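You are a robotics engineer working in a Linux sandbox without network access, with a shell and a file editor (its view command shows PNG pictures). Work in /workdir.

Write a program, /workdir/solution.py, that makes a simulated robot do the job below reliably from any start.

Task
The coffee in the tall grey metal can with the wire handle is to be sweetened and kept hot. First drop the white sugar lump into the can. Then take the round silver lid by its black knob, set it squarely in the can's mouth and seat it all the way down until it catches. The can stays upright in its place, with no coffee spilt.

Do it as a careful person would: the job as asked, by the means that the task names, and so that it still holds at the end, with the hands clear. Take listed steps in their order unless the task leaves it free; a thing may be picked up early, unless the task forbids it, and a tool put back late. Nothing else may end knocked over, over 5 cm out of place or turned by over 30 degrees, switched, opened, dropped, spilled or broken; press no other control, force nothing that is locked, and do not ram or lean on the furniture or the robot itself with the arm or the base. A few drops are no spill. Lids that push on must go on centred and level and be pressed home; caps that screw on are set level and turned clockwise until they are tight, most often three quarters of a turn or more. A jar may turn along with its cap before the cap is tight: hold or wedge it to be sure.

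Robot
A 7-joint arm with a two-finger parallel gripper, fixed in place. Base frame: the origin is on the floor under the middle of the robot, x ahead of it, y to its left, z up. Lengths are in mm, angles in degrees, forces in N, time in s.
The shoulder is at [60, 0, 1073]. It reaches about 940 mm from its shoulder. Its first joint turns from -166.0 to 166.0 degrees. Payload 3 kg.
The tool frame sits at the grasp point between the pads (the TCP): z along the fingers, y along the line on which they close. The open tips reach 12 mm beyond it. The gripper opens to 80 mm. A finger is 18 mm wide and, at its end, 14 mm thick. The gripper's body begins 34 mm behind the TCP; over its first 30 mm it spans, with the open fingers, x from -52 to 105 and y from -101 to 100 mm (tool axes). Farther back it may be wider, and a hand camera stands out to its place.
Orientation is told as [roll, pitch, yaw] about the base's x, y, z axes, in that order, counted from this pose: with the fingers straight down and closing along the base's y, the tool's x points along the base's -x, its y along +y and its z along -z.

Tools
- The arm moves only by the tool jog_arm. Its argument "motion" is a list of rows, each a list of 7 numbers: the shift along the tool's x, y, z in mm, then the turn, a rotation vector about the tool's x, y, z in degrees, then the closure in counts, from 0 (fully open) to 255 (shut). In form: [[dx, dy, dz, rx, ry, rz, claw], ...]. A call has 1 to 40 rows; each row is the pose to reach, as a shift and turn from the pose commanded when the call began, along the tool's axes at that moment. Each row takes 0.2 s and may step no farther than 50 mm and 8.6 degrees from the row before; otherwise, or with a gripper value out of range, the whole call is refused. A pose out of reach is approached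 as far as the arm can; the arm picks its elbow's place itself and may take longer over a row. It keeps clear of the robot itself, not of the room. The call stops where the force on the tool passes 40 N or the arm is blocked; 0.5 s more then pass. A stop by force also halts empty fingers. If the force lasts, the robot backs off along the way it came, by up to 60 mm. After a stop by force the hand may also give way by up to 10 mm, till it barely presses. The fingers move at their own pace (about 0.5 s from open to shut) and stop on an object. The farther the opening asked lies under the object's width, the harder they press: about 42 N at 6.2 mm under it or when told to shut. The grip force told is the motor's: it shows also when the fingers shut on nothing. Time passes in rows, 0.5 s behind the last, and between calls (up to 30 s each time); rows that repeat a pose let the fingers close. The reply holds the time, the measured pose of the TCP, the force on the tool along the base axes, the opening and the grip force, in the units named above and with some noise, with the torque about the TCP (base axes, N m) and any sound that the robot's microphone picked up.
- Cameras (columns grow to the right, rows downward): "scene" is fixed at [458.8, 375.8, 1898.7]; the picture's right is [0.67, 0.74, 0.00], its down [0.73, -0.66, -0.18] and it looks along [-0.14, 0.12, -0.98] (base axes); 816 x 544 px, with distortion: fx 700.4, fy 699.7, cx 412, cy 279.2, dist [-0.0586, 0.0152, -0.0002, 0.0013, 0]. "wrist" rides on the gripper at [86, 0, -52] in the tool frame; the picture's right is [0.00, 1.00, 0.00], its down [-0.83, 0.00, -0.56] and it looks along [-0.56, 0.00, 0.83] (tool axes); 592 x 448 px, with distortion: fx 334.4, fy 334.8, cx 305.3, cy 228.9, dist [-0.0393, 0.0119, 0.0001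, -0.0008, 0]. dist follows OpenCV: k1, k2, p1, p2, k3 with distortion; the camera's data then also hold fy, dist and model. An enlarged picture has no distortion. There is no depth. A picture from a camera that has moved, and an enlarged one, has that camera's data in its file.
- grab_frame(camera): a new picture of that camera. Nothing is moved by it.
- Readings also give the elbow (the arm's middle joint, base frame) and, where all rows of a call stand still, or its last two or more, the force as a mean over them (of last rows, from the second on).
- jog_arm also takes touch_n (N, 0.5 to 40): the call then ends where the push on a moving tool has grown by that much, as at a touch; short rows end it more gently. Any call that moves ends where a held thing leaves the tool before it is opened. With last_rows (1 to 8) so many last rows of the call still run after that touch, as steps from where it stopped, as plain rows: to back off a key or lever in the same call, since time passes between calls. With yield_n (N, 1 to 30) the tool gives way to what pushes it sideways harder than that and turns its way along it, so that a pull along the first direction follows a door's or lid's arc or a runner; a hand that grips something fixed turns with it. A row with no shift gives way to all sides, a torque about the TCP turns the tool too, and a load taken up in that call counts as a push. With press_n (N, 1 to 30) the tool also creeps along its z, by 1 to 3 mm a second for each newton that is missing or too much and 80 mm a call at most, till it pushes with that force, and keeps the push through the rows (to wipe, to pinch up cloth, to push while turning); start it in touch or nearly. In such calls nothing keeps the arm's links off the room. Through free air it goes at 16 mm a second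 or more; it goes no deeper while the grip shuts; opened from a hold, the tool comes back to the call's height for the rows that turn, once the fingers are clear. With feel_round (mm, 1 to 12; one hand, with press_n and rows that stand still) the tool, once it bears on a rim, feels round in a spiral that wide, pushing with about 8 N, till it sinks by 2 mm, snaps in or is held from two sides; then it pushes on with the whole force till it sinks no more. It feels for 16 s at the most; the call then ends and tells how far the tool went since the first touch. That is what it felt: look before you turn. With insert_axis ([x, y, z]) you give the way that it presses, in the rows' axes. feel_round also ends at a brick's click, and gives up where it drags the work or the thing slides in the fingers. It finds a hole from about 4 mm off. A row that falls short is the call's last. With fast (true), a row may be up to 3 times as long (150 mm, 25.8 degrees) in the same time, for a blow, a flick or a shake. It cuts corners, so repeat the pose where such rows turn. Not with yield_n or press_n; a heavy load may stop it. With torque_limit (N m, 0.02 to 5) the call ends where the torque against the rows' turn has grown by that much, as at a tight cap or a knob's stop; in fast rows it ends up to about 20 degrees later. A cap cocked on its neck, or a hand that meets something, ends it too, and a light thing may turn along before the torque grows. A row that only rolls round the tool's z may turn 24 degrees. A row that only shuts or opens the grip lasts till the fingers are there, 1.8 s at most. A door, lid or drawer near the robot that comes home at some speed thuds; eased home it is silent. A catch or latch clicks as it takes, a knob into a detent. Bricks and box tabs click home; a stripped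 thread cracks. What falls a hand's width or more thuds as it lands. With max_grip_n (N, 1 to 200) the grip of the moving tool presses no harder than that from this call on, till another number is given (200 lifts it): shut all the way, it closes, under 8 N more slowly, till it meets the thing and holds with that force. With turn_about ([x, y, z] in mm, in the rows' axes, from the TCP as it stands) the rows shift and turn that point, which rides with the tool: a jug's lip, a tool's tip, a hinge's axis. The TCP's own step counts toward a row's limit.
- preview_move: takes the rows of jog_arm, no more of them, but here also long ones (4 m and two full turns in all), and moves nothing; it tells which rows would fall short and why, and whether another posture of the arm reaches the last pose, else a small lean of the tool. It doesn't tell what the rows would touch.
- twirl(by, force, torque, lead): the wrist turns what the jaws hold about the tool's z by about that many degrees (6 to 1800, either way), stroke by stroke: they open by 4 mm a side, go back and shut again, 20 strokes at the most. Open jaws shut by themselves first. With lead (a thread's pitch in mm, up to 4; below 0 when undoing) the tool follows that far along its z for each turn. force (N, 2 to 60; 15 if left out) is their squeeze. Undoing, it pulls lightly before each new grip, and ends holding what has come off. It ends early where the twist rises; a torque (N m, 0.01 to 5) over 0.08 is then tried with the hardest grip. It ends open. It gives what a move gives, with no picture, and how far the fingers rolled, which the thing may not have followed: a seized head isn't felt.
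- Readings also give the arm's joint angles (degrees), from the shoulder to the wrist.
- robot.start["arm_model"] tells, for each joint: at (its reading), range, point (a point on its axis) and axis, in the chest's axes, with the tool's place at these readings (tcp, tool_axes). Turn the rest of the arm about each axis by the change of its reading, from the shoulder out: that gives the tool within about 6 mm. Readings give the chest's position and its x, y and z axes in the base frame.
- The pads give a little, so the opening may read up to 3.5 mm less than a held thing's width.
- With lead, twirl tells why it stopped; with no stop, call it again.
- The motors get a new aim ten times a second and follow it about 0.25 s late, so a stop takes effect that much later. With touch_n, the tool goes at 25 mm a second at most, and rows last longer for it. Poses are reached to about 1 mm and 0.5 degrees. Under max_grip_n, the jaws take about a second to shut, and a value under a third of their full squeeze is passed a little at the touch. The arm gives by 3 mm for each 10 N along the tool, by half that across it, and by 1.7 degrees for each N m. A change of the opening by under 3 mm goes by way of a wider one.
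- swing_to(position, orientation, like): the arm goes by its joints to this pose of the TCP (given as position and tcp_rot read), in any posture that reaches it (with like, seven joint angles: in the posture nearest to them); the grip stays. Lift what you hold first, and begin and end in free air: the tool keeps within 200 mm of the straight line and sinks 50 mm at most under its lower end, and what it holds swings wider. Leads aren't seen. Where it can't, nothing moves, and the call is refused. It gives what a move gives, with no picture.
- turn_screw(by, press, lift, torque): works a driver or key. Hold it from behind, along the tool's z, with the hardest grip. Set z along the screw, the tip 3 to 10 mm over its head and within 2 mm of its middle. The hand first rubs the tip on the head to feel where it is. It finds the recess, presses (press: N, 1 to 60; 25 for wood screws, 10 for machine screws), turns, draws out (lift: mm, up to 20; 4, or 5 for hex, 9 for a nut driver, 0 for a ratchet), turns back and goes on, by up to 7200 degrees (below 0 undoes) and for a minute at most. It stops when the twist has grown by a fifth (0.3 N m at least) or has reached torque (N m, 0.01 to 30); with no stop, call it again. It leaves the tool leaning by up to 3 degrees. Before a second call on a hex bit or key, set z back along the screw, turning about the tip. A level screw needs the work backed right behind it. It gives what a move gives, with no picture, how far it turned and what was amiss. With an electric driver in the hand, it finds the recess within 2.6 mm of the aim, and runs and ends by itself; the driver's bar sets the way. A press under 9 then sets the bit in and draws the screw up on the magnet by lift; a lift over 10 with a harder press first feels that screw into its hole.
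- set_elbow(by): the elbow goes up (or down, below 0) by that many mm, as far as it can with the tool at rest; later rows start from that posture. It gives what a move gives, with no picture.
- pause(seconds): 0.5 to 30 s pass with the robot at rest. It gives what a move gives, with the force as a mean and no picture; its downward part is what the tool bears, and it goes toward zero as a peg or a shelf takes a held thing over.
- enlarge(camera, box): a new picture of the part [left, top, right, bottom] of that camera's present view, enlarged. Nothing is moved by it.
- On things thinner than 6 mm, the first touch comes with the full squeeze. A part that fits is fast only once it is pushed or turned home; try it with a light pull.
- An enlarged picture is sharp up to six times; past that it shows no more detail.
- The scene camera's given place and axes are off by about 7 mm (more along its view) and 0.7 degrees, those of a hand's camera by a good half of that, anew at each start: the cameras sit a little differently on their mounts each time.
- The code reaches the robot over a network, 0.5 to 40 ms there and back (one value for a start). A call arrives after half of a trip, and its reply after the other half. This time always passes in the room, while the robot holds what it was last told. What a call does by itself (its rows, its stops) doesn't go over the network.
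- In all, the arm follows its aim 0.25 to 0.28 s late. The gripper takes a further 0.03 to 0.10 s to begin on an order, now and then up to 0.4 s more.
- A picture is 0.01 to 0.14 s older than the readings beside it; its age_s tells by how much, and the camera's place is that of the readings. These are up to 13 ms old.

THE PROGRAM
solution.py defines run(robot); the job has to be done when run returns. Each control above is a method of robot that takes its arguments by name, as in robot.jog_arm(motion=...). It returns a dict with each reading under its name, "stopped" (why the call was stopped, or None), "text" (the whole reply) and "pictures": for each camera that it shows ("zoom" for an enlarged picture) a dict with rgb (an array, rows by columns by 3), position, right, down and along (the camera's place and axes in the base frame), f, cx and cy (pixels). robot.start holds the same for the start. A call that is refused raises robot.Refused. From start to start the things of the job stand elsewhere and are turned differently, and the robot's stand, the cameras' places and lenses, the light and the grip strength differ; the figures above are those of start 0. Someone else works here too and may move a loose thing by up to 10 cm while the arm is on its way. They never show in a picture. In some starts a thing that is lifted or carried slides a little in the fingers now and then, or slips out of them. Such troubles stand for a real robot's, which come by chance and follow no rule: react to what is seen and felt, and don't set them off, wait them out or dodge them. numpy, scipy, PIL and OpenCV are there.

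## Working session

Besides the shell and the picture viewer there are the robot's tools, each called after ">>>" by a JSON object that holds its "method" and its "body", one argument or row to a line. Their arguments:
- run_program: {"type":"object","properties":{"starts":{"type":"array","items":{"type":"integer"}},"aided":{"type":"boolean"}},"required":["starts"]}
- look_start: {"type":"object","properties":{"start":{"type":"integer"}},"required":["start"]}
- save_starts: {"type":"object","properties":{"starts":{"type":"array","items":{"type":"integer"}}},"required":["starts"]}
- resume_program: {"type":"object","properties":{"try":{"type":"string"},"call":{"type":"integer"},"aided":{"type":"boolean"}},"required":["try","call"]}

Start 0 reads:
time_s: 0.0
position: [256.7, 316.7, 1292.0]
tcp_rot: [0.0, 0.0, 0.0]
wrist_force: [0.5, 0.5, 0.2]
wrist_torque: [-0.01, 0.0, 0.02]
gripper_width: 80.2
finger_force: 0.0
joint angles: [50.4, -31.1, 5.4, 116.3, 2.8, 94.7, 55.2]
elbow: [-6.1, -67.2, 1388.3]
chest position: [-0.0, -0.0, 1072.9]
chest axes: [[1.0, 0.0, 0.0], [0.0, 1.0, 0.0], [0.0, 0.0, 1.0]]
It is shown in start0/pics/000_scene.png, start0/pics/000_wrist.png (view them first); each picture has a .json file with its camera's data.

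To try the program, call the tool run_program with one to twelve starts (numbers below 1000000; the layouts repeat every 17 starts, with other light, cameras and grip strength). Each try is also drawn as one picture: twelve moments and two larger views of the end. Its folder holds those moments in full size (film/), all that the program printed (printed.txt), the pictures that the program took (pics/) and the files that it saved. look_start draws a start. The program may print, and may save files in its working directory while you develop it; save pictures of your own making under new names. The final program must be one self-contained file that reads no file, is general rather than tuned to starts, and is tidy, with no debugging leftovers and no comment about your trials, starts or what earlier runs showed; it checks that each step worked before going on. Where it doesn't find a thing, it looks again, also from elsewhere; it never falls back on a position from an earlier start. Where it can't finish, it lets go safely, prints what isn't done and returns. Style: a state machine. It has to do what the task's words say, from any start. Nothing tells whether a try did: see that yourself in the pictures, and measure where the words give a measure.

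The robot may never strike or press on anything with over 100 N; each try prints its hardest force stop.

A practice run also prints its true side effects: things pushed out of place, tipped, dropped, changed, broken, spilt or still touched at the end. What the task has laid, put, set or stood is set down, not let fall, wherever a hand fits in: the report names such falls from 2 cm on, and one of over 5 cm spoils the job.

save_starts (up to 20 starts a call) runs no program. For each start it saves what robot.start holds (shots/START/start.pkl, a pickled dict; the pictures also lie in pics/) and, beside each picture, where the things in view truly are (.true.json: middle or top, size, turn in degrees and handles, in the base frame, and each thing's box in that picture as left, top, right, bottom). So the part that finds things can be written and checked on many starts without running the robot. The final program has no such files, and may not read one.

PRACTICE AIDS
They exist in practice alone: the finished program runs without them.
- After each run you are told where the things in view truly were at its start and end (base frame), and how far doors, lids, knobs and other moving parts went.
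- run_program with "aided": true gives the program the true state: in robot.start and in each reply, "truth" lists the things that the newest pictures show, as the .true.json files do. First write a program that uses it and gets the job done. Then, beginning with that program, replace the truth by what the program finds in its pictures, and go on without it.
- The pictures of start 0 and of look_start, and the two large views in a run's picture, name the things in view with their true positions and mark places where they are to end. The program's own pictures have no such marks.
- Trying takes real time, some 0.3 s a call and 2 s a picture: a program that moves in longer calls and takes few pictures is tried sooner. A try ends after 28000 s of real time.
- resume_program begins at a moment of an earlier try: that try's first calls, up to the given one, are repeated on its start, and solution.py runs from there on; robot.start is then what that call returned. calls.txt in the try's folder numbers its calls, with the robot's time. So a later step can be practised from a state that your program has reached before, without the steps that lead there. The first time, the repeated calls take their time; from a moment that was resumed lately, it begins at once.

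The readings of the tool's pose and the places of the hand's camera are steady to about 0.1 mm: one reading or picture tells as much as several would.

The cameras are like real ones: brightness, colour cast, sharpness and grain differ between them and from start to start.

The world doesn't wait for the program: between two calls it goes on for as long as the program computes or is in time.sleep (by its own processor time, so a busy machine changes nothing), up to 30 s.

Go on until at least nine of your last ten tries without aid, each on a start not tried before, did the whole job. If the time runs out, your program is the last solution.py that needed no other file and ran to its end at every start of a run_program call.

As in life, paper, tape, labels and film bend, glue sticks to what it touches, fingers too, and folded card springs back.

```bash
cd /workdir; ls -laR . | head -50; cat start0/pics/*.json; nproc; python3 -c "import cv2, scipy, numpy, sys; print(cv2.__version__, scipy.__version__, numpy.__version__, sys.version)"
```

```text
.:
total 16
drwxr-xr-x  4 agent agent 4096 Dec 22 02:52 .
drwxr-xr-x 22 root  root  4096 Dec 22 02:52 ..
drwxr-xr-x  2 agent agent 4096 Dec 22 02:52 pics
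drwxr-xr-x  3 agent agent 4096 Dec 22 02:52 start0

./pics:
total 8
drwxr-xr-x 2 agent agent 4096 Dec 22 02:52 .
drwxr-xr-x 4 agent agent 4096 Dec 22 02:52 ..

./start0:
total 12
drwxr-xr-x 3 agent agent 4096 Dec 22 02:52 .
drwxr-xr-x 4 agent agent 4096 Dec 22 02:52 ..
drwxr-xr-x 2 agent agent 4096 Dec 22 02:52 pics

./start0/pics:
total 1032
drwxr-xr-x 2 agent agent   4096 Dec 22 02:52 .
drwxr-xr-x 3 agent agent   4096 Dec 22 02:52 ..
-rw-r--r-- 1 agent agent    271 Jan  1  1970 000_scene.json
-rw-r--r-- 1 agent agent 652024 Jan  1  1970 000_scene.png
-rw-r--r-- 1 agent agent    274 Jan  1  1970 000_wrist.json
-rw-r--r-- 1 agent agent 381967 Jan  1  1970 000_wrist.png
{"position": [458.8, 375.8, 1898.7], "right": [0.6692, 0.743, 0.0], "down": [0.7305, -0.6579, -0.183], "along": [-0.136, 0.1225, -0.9831], "f": 700.4, "cx": 412.0, "cy": 279.2, "fy": 699.7, "dist": [-0.0586, 0.0152, -0.0002, 0.0013, 0], "model": "radial", "age_s": 0.113}{"position": [170.6, 316.5, 1343.8], "right": [-0.0015, 1.0, -0.0015], "down": [0.8266, 0.0021, 0.5628], "along": [0.5628, -0.0003, -0.8266], "f": 334.4, "cx": 305.3, "cy": 228.9, "fy": 334.8, "dist": [-0.0393, 0.0119, 0.0001, -0.0008, 0], "model": "radial", "age_s": 0.115}2
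4.12.0 1.16.1 2.3.5 3.13.15 (main, Aug  5 2026, 12:25:43) [GCC 15.3.0]
```

View /workdir/start0/pics/000_scene.png

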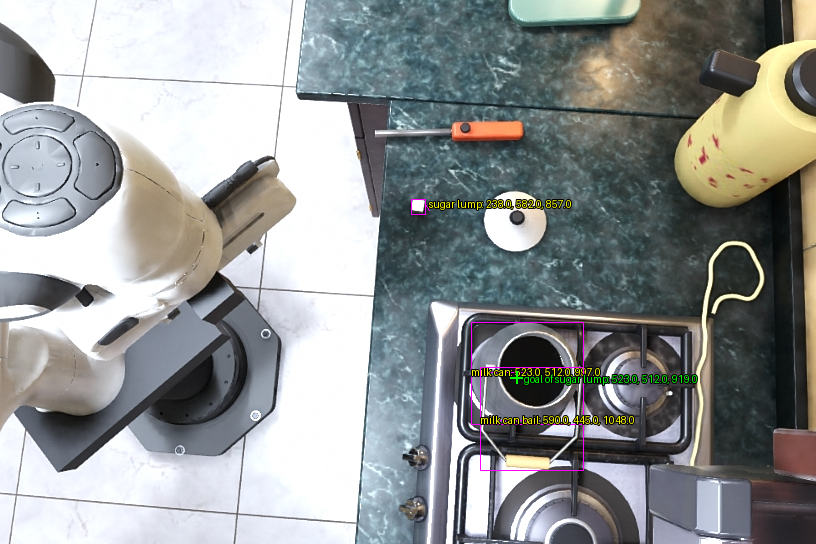

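View /workdir/start0/pics/000_wrist.png

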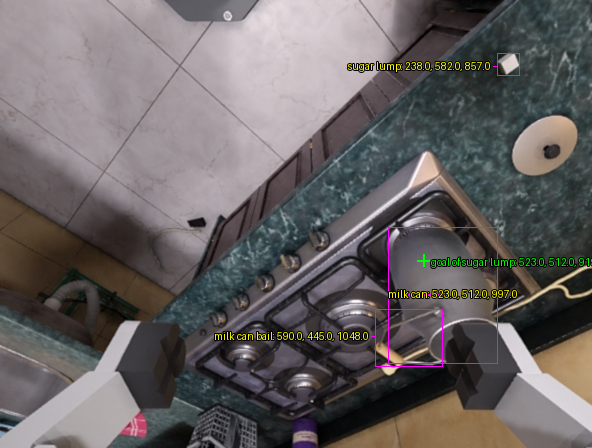

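>>> {"method": "save_starts", "body": {
  "starts": [0,1,2,3,4,5,6,7,8,9,10,11,12,13,14,15,16]
}}

```text
shots/0: start.pkl, pics/000_scene.true.json, pics/000_wrist.true.json
shots/1: start.pkl, pics/000_scene.true.json, pics/000_wrist.true.json
shots/2: start.pkl, pics/000_scene.true.json, pics/000_wrist.true.json
shots/3: start.pkl, pics/000_scene.true.json, pics/000_wrist.true.json
shots/4: start.pkl, pics/000_scene.true.json, pics/000_wrist.true.json
shots/5: start.pkl, pics/000_scene.true.json, pics/000_wrist.true.json
shots/6: start.pkl, pics/000_scene.true.json, pics/000_wrist.true.json
shots/7: start.pkl, pics/000_scene.true.json, pics/000_wrist.true.json
shots/8: start.pkl, pics/000_scene.true.json, pics/000_wrist.true.json
shots/9: start.pkl, pics/000_scene.true.json, pics/000_wrist.true.json
shots/10: start.pkl, pics/000_scene.true.json, pics/000_wrist.true.json
shots/11: start.pkl, pics/000_scene.true.json, pics/000_wrist.true.json
shots/12: start.pkl, pics/000_scene.true.json, pics/000_wrist.true.json
shots/13: start.pkl, pics/000_scene.true.json, pics/000_wrist.true.json
shots/14: start.pkl, pics/000_scene.true.json, pics/000_wrist.true.json
shots/15: start.pkl, pics/000_scene.true.json, pics/000_wrist.true.json
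shots/16: start.pkl, pics/000_scene.true.json, pics/000_wrist.true.json
```

```bash
cd /workdir; ls -R shots/0; cat shots/0/pics/*.true.json; python3 -c "
import pickle,pprint
s=pickle.load(open('shots/0/start.pkl','rb'))
def show(d,ind=0):
    for k,v in d.items():
        if isinstance(v,dict): print(' '*ind,k); show(v,ind+2)
        elif hasattr(v,'shape'): print(' '*ind,k,v.shape,v.dtype)
        else: print(' '*ind,k,repr(v))
show(s)
"
```

```text
shots/0:
pics
start.pkl

shots/0/pics:
000_scene.json
000_scene.png
000_scene.true.json
000_wrist.json
000_wrist.png
000_wrist.true.json
{"time_s": 0.0, "things": [{"name": "sugar lump", "centre": [238.0, 582.0, 857.0], "size": [18.0, 18.0, 14.0], "yaw": -140.0, "tilt": 0, "foot_top_z": [850.0, 864.0], "box": [411, 199, 425, 214]}, {"name": "milk can", "centre": [523.0, 512.0, 997.0], "size": [124.0, 123.0, 170.0], "yaw": -135.0, "tilt": 0, "foot_top_z": [912.0, 1082.0], "box": [471, 322, 583, 424]}, {"name": "milk can bail", "centre": [590.0, 445.0, 1048.0], "handles": [[599.0, 436.0, 1046.0]], "moves": "turns", "axis": [-0.71, -0.71, 0.0], "pivot": [523.0, 512.0, 1064.0], "now": -100.0, "shut_open": [-100.0, 0.0], "box": [480, 367, 583, 470]}]}{"time_s": 0.0, "things": [{"name": "sugar lump", "centre": [238.0, 582.0, 857.0], "size": [18.0, 18.0, 14.0], "yaw": -140.0, "tilt": 0, "foot_top_z": [850.0, 864.0], "box": [497, 53, 519, 75]}, {"name": "milk can", "centre": [523.0, 512.0, 997.0], "size": [124.0, 123.0, 170.0], "yaw": -135.0, "tilt": 0, "foot_top_z": [912.0, 1082.0], "box": [388, 227, 497, 363]}, {"name": "milk can bail", "centre": [590.0, 445.0, 1048.0], "handles": [[599.0, 436.0, 1046.0]], "moves": "turns", "axis": [-0.71, -0.71, 0.0], "pivot": [523.0, 512.0, 1064.0], "now": -100.0, "shut_open": [-100.0, 0.0],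 "box": [375, 309, 442, 366]}]} stopped None
 text 'time_s: 0.0\nposition: [256.7, 316.7, 1292.0]\ntcp_rot: [0.0, 0.0, 0.0]\nwrist_force: [0.5, 0.5, 0.2]\nwrist_torque: [-0.01, 0.0, 0.02]\ngripper_width: 80.2\nfinger_force: 0.0\njoint angles: [50.4, -31.1, 5.4, 116.3, 2.8, 94.7, 55.2]\nelbow: [-6.1, -67.2, 1388.3]\nchest position: [-0.0, -0.0, 1072.9]\nchest axes: [[1.0, 0.0, 0.0], [0.0, 1.0, 0.0], [0.0, 0.0, 1.0]]'
 time_s 0.0
 position [256.7, 316.7, 1292.0]
 tcp_rot [0.0, 0.0, 0.0]
 wrist_force [0.5, 0.5, 0.2]
 wrist_torque [-0.01, 0.0, 0.02]
 gripper_width 80.2
 finger_force 0.0
 joint angles [50.4, -31.1, 5.4, 116.3, 2.8, 94.7, 55.2]
 elbow [-6.1, -67.2, 1388.3]
 chest position [-0.0, -0.0, 1072.9]
 chest axes [[1.0, 0.0, 0.0], [0.0, 1.0, 0.0], [0.0, 0.0, 1.0]]
 pictures
   scene
     position (3,) float64
     right (3,) float64
     down (3,) float64
     along (3,) float64
     f 700.4
     cx 412.0
     cy 279.2
     fy 699.7
     dist (5,) float64
     model 'radial'
     age_s 0.113
     rgb (544, 816, 3) uint8
   wrist
     position (3,) float64
     right (3,) float64
     down (3,) float64
     along (3,) float64
     f 334.4
     cx 305.3
     cy 228.9
     fy 334.8
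     dist (5,) float64
     model 'radial'
     age_s 0.115
     rgb (448, 592, 3) uint8
 arm_model
   at [50.36, -31.05, 5.35, 116.32, 2.77, 94.65, 55.16]
   range [[-164.0, 164.0], [-99.0, 99.0], [-164.0, 164.0], [6.0, 174.0], [-164.0, 164.0], [-33.0, 179.0], [-209.0, 119.0]]
   point [[60.0, 0.0, 0.0], [60.0, 0.0, 0.0], [-44.0, -125.5, 270.7], [-5.0, -66.4, 313.1], [206.5, 244.6, 426.1], [206.5, 244.6, 426.1], [256.7, 316.8, 319.1]]
   axis [[0.0, 0.0, 1.0], [-0.77, 0.638, 0.0], [-0.3291, -0.3972, 0.8567], [-0.8177, 0.5737, -0.0481], [0.5693, 0.8182, 0.0805], [-0.8209, 0.5711, 0.0], [-0.0003, -0.0005, -1.0]]
   slides [False, False, False, False, False, False, False]
   tcp [256.7, 316.7, 219.1]
   tool_axes [[-1.0, -0.0001, 0.0003], [-0.0001, 1.0, -0.0005], [-0.0003, -0.0005, -1.0]]
```

```bash
cd /workdir; python3 -c "
import pickle,json,numpy as np
from PIL import Image
for i in range(17):
    s=pickle.load(open(f'shots/{i}/start.pkl','rb'))
    t=json.load(open(f'shots/{i}/pics/000_scene.true.json'))
    p=s['pictures']['scene']
    print(i,s['position'],s['tcp_rot'],s['chest position'],p['position'],p['along'],p['f'],p['rgb'].shape, s['pictures']['wrist']['f'],s['pictures']['wrist']['rgb'].shape)
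    for th in t['things']:
        print('    ',{k:v for k,v in th.items() if k not in('moves',)})
ims=[pickle.load(open(f'shots/{i}/start.pkl','rb'))['pictures'] for i in range(17)]
for k in range(0,17,6):
    W=Image.new('RGB',(816*2,544*3))
    for j,p in enumerate(ims[k:k+6]):
        W.paste(Image.fromarray(p['scene']['rgb']),((j%2)*816,(j//2)*544))
    W.save(f'pics/sc{k}.png')
for k in range(0,17,9):
    W=Image.new('RGB',(592*3,448*3))
    for j,p in enumerate(ims[k:k+9]):
        W.paste(Image.fromarray(p['wrist']['rgb']),((j%3)*592,(j//3)*448))
    W.save(f'pics/wr{k}.png')
"
```

```text
0 [256.7, 316.7, 1292.0] [0.0, 0.0, 0.0] [-0.0, -0.0, 1072.9] [ 458.8  375.8 1898.7] [-0.136   0.1225 -0.9831] 700.4 (544, 816, 3) 334.4 (448, 592, 3)
     {'name': 'sugar lump', 'centre': [238.0, 582.0, 857.0], 'size': [18.0, 18.0, 14.0], 'yaw': -140.0, 'tilt': 0, 'foot_top_z': [850.0, 864.0], 'box': [411, 199, 425, 214]}
     {'name': 'milk can', 'centre': [523.0, 512.0, 997.0], 'size': [124.0, 123.0, 170.0], 'yaw': -135.0, 'tilt': 0, 'foot_top_z': [912.0, 1082.0], 'box': [471, 322, 583, 424]}
     {'name': 'milk can bail', 'centre': [590.0, 445.0, 1048.0], 'handles': [[599.0, 436.0, 1046.0]], 'axis': [-0.71, -0.71, 0.0], 'pivot': [523.0, 512.0, 1064.0], 'now': -100.0, 'shut_open': [-100.0, 0.0], 'box': [480, 367, 583, 470]}
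1 [182.2, 489.3, 1332.7] [0.0, 0.0, 0.0] [0.0, -0.0, 1073.0] [ 355.7  401.2 1901.2] [-0.093   0.0878 -0.9918] 700.4 (544, 816, 3) 334.4 (448, 592, 3)
     {'name': 'sugar lump', 'centre': [262.0, 503.0, 857.0], 'size': [18.0, 18.0, 14.0], 'yaw': 101.0, 'tilt': 0, 'foot_top_z': [850.0, 864.0], 'box': [415, 269, 431, 287]}
     {'name': 'milk can', 'centre': [453.0, 512.0, 997.0], 'size': [124.0, 123.0, 170.0], 'yaw': -135.0, 'tilt': 0, 'foot_top_z': [912.0, 1082.0], 'box': [478, 317, 591, 418]}
     {'name': 'milk can bail', 'centre': [520.0, 445.0, 1048.0], 'handles': [[528.0, 436.0, 1046.0]], 'axis': [-0.71, -0.71, 0.0], 'pivot': [453.0, 512.0, 1064.0], 'now': -100.0, 'shut_open': [-100.0, 0.0], 'box': [491, 365, 590, 465]}
2 [356.7, 266.6, 1329.2] [0.0, 0.0, 0.0] [-0.0, -0.0, 1072.9] [ 270.8  571.9 1918.5] [ 0.0397 -0.1475 -0.9883] 653.7 (544, 816, 3) 334.4 (448, 592, 3)
     {'name': 'sugar lump', 'centre': [175.0, 669.0, 857.0], 'size': [18.0, 18.0, 14.0], 'yaw': 148.0, 'tilt': 0, 'foot_top_z': [850.0, 864.0], 'box': [445, 446, 461, 462]}
     {'name': 'milk can', 'centre': [452.0, 512.0, 997.0], 'size': [124.0, 123.0, 170.0], 'yaw': -135.0, 'tilt': 0, 'foot_top_z': [912.0, 1082.0], 'box': [251, 259, 348, 350]}
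     {'name': 'milk can bail', 'centre': [519.0, 445.0, 1048.0], 'handles': [[528.0, 436.0, 1046.0]], 'axis': [-0.71, -0.71, 0.0], 'pivot': [452.0, 512.0, 1064.0], 'now': -100.0, 'shut_open': [-100.0, 0.0], 'box': [230, 220, 328, 318]}
3 [10.7, 485.2, 1298.4] [0.0, 0.0, 0.0] [0.1, 0.1, 1072.9] [ 371.6  189.2 1860. ] [-0.0932  0.3747 -0.9225] 700.4 (544, 816, 3) 334.4 (448, 592, 3)
     {'name': 'sugar lump', 'centre': [276.0, 564.0, 857.0], 'size': [18.0, 18.0, 14.0], 'yaw': 84.0, 'tilt': 0, 'foot_top_z': [850.0, 864.0], 'box': [398, 292, 413, 308]}
     {'name': 'milk can', 'centre': [523.0, 512.0, 997.0], 'size': [124.0, 123.0, 170.0], 'yaw': -135.0, 'tilt': 0, 'foot_top_z': [912.0, 1082.0], 'box': [523, 285, 634, 402]}
4 [58.5, 401.2, 1358.4] [0.0, 0.0, 0.0] [-0.1, 0.1, 1073.0] [ 174.9  287.  1910.7] [ 0.3066  0.1986 -0.9309] 700.4 (544, 816, 3) 334.4 (448, 592, 3)
     {'name': 'sugar lump', 'centre': [458.0, 631.0, 857.0], 'size': [18.0, 18.0, 14.0], 'yaw': 97.0, 'tilt': 0, 'foot_top_z': [850.0, 864.0], 'box': [329, 262, 344, 278]}
     {'name': 'milk can', 'centre': [523.0, 441.0, 997.0], 'size': [124.0, 123.0, 170.0], 'yaw': -135.0, 'tilt': 0, 'foot_top_z': [912.0, 1082.0], 'box': [417, 208, 506, 323]}
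5 [0.2, 473.9, 1387.2] [0.0, 0.0, 0.0] [-0.1, 0.0, 1073.1] [ 378.1  505.4 1968.1] [-0.0259 -0.0691 -0.9973] 700.4 (544, 816, 3) 334.4 (448, 592, 3)
     {'name': 'sugar lump', 'centre': [314.0, 506.0, 857.0], 'size': [18.0, 18.0, 14.0], 'yaw': -140.0, 'tilt': 0, 'foot_top_z': [850.0, 864.0], 'box': [441, 302, 456, 317]}
     {'name': 'milk can', 'centre': [523.0, 512.0, 997.0], 'size': [124.0, 123.0, 170.0], 'yaw': -135.0, 'tilt': 0, 'foot_top_z': [912.0, 1082.0], 'box': [264, 319, 362, 412]}
6 [281.1, 388.2, 1399.5] [0.0, 0.0, 0.0] [-0.0, 0.0, 1072.8] [ 512.7  623.  1927.9] [-0.1313 -0.2082 -0.9692] 669.8 (544, 816, 3) 334.4 (448, 592, 3)
     {'name': 'sugar lump', 'centre': [405.0, 735.0, 857.0], 'size': [18.0, 18.0, 14.0], 'yaw': 85.0, 'tilt': 0, 'foot_top_z': [850.0, 864.0], 'box': [513, 467, 530, 484]}
     {'name': 'milk can', 'centre': [559.0, 477.0, 997.0], 'size': [124.0, 123.0, 170.0], 'yaw': -135.0, 'tilt': 0, 'foot_top_z': [912.0, 1082.0], 'box': [289, 325, 386, 423]}
7 [188.9, 378.9, 1355.2] [0.0, 0.0, 0.0] [0.0, -0.0, 1073.1] [ 484.7  659.6 1863.9] [-0.2436 -0.281  -0.9283] 686.4 (544, 816, 3) 334.4 (448, 592, 3)
     {'name': 'sugar lump', 'centre': [187.0, 607.0, 857.0], 'size': [18.0, 18.0, 14.0], 'yaw': -7.0, 'tilt': 0, 'foot_top_z': [850.0, 864.0], 'box': [528, 388, 545, 406]}
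     {'name': 'milk can', 'centre': [488.0, 477.0, 997.0], 'size': [124.0, 123.0, 170.0], 'yaw': -135.0, 'tilt': 0, 'foot_top_z': [912.0, 1082.0], 'box': [254, 389, 362, 505]}
8 [213.1, 417.7, 1339.0] [0.0, 0.0, 0.0] [-0.2, 0.1, 1073.2] [ 541.1  684.3 1895.3] [-0.2761 -0.2577 -0.9259] 700.4 (544, 816, 3) 334.4 (448, 592, 3)
     {'name': 'sugar lump', 'centre': [331.0, 734.0, 857.0], 'size': [18.0, 18.0, 14.0], 'yaw': 175.0, 'tilt': 0, 'foot_top_z': [850.0, 864.0], 'box': [541, 478, 559, 497]}
     {'name': 'milk can', 'centre': [488.0, 477.0, 997.0], 'size': [124.0, 123.0, 170.0], 'yaw': -135.0, 'tilt': 0, 'foot_top_z': [912.0, 1082.0], 'box': [280, 365, 385, 481]}
     {'name': 'milk can bail', 'centre': [555.0, 410.0, 1048.0], 'handles': [[563.0, 401.0, 1046.0]], 'axis': [-0.71, -0.71, 0.0], 'pivot': [488.0, 477.0, 1064.0], 'now': -100.0, 'shut_open': [-100.0, 0.0], 'box': [233, 366, 325, 465]}
9 [452.4, 111.1, 1370.1] [0.0, 0.0, 0.0] [-0.1, -0.0, 1073.0] [ 770.7   52.4 1868.6] [-0.2911  0.0359 -0.956 ] 700.4 (544, 816, 3) 334.4 (448, 592, 3)
     {'name': 'sugar lump', 'centre': [543.0, 246.0, 857.0], 'size': [18.0, 18.0, 14.0], 'yaw': -35.0, 'tilt': 0, 'foot_top_z': [850.0, 864.0], 'box': [521, 326, 538, 343]}
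     {'name': 'milk can', 'centre': [682.0, -8.0, 997.0], 'size': [124.0, 123.0, 170.0], 'yaw': 180.0, 'tilt': 0, 'foot_top_z': [912.0, 1082.0], 'box': [309, 387, 413, 495]}
     {'name': 'milk can bail', 'centre': [682.0, -103.0, 1048.0], 'handles': [[682.0, -115.0, 1046.0]], 'axis': [-1.0, 0.0, 0.0], 'pivot': [682.0, -8.0, 1064.0], 'now': -100.0, 'shut_open': [-100.0, 0.0], 'box': [260, 387, 363, 497]}
10 [300.9, 374.3, 1363.2] [0.0, 0.0, 0.0] [-0.1, -0.1, 1073.1] [ 425.4  567.6 1872.7] [-0.1131 -0.2822 -0.9527] 663.3 (544, 816, 3) 334.4 (448, 592, 3)
     {'name': 'sugar lump', 'centre': [419.0, 544.0, 857.0], 'size': [18.0, 18.0, 14.0], 'yaw': 74.0, 'tilt': 0, 'foot_top_z': [850.0, 864.0], 'box': [404, 461, 416, 475]}
     {'name': 'milk can', 'centre': [488.0, 406.0, 997.0], 'size': [124.0, 123.0, 170.0], 'yaw': -135.0, 'tilt': 0, 'foot_top_z': [912.0, 1082.0], 'box': [271, 334, 373, 438]}
     {'name': 'milk can bail', 'centre': [555.0, 339.0, 1048.0], 'handles': [[563.0, 330.0, 1046.0]], 'axis': [-0.71, -0.71, 0.0], 'pivot': [488.0, 406.0, 1064.0], 'now': -100.0, 'shut_open': [-100.0, 0.0], 'box': [228, 315, 336, 422]}
11 [521.1, 12.4, 1323.2] [0.0, 0.0, 0.0] [0.0, -0.1, 1073.0] [ 511.4  444.1 1930.4] [-0.1841 -0.0393 -0.9821] 700.4 (544, 816, 3) 334.4 (448, 592, 3)
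     {'name': 'sugar lump', 'centre': [347.0, 480.0, 857.0], 'size': [18.0, 18.0, 14.0], 'yaw': -151.0, 'tilt': 0, 'foot_top_z': [850.0, 864.0], 'box': [438, 316, 454, 331]}
     {'name': 'milk can', 'centre': [523.0, 441.0, 997.0], 'size': [124.0, 123.0, 170.0], 'yaw': -135.0, 'tilt': 0, 'foot_top_z': [912.0, 1082.0], 'box': [347, 384, 445, 484]}
12 [277.3, 387.3, 1308.7] [0.0, 0.0, 0.0] [-0.1, 0.1, 1073.1] [ 342.6  615.1 1895.3] [-0.0881 -0.2987 -0.9503] 684.3 (544, 816, 3) 334.4 (448, 592, 3)
     {'name': 'sugar lump', 'centre': [155.0, 619.0, 857.0], 'size': [18.0, 18.0, 14.0], 'yaw': -58.0, 'tilt': 0, 'foot_top_z': [850.0, 864.0], 'box': [537, 465, 555, 483]}
     {'name': 'milk can', 'centre': [453.0, 441.0, 997.0], 'size': [124.0, 123.0, 170.0], 'yaw': -135.0, 'tilt': 0, 'foot_top_z': [912.0, 1082.0], 'box': [253, 350, 356, 454]}
     {'name': 'milk can bail', 'centre': [520.0, 374.0, 1048.0], 'handles': [[528.0, 366.0, 1046.0]], 'axis': [-0.71, -0.71, 0.0], 'pivot': [453.0, 441.0, 1064.0], 'now': -100.0, 'shut_open': [-100.0, 0.0], 'box': [211, 326, 319, 434]}
13 [200.5, 487.9, 1289.5] [0.0, 0.0, 0.0] [0.1, -0.1, 1073.1] [ 268.3  605.8 1919.5] [ 0.0625 -0.1483 -0.987 ] 593.8 (544, 816, 3) 334.4 (448, 592, 3)
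     {'name': 'sugar lump', 'centre': [217.0, 730.0, 857.0], 'size': [18.0, 18.0, 14.0], 'yaw': 19.0, 'tilt': 0, 'foot_top_z': [850.0, 864.0], 'box': [410, 454, 421, 467]}
     {'name': 'milk can', 'centre': [453.0, 512.0, 997.0], 'size': [124.0, 123.0, 170.0], 'yaw': -135.0, 'tilt': 0, 'foot_top_z': [912.0, 1082.0], 'box': [288, 238, 374, 324]}
     {'name': 'milk can bail', 'centre': [520.0, 445.0, 1048.0], 'handles': [[528.0, 436.0, 1046.0]], 'axis': [-0.71, -0.71, 0.0], 'pivot': [453.0, 512.0, 1064.0], 'now': -100.0, 'shut_open': [-100.0, 0.0], 'box': [274, 202, 362, 288]}
14 [457.6, 160.9, 1289.9] [0.0, 0.0, 0.0] [0.1, -0.0, 1072.9] [ 357.5  349.9 1926.8] [ 0.0365  0.1354 -0.9901] 700.4 (544, 816, 3) 334.4 (448, 592, 3)
     {'name': 'sugar lump', 'centre': [288.0, 616.0, 857.0], 'size': [18.0, 18.0, 14.0], 'yaw': 81.0, 'tilt': 0, 'foot_top_z': [850.0, 864.0], 'box': [318, 223, 331, 237]}
     {'name': 'milk can', 'centre': [559.0, 477.0, 997.0], 'size': [124.0, 123.0, 170.0], 'yaw': -135.0, 'tilt': 0, 'foot_top_z': [912.0, 1082.0], 'box': [478, 206, 579, 306]}
     {'name': 'milk can bail', 'centre': [626.0, 410.0, 1048.0], 'handles': [[634.0, 401.0, 1046.0]], 'axis': [-0.71, -0.71, 0.0], 'pivot': [559.0, 477.0, 1064.0], 'now': -100.0, 'shut_open': [-100.0, 0.0], 'box': [516, 209, 621, 315]}
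     {'name': 'medium ring knob', 'centre': [554.0, 299.0, 876.0], 'handles': [[549.0, 294.0, 882.0]], 'axis': [-0.57, -0.57, 0.6], 'pivot': [561.0, 306.0, 869.0], 'now': 0.0, 'shut_open': [0.0, 170.0], 'box': [535, 368, 559, 395]}
     {'name': 'large ring knob', 'centre': [605.0, 249.0, 876.0], 'handles': [[599.0, 244.0, 882.0]], 'axis': [-0.57, -0.57, 0.6], 'pivot': [611.0, 256.0, 869.0], 'now': 0.0, 'shut_open': [0.0, 170.0], 'box': [576, 392, 601, 419]}
15 [129.9, 490.1, 1324.9] [0.0, 0.0, 0.1] [-0.1, -0.0, 1072.9] [ 288.4  539.5 1899.8] [ 0.0372 -0.1049 -0.9938] 681.3 (544, 816, 3) 334.4 (448, 592, 3)
     {'name': 'sugar lump', 'centre': [240.0, 549.0, 857.0], 'size': [18.0, 18.0, 14.0], 'yaw': -26.0, 'tilt': 0, 'foot_top_z': [850.0, 864.0], 'box': [437, 364, 454, 380]}
     {'name': 'milk can', 'centre': [453.0, 512.0, 997.0], 'size': [124.0, 123.0, 170.0], 'yaw': -135.0, 'tilt': 0, 'foot_top_z': [912.0, 1082.0], 'box': [258, 245, 360, 341]}
16 [349.7, 161.1, 1340.9] [0.0, 0.0, 0.0] [-0.2, 0.0, 1072.9] [ 397.9  555.8 1917.1] [-0.0072 -0.121  -0.9926] 700.4 (544, 816, 3) 334.4 (448, 592, 3)
     {'name': 'sugar lump', 'centre': [349.0, 557.0, 857.0], 'size': [18.0, 18.0, 14.0], 'yaw': -61.0, 'tilt': 0, 'foot_top_z': [850.0, 864.0], 'box': [440, 354, 456, 370]}
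     {'name': 'milk can', 'centre': [523.0, 512.0, 997.0], 'size': [124.0, 123.0, 170.0], 'yaw': -135.0, 'tilt': 0, 'foot_top_z': [912.0, 1082.0], 'box': [269, 284, 371, 381]}
```

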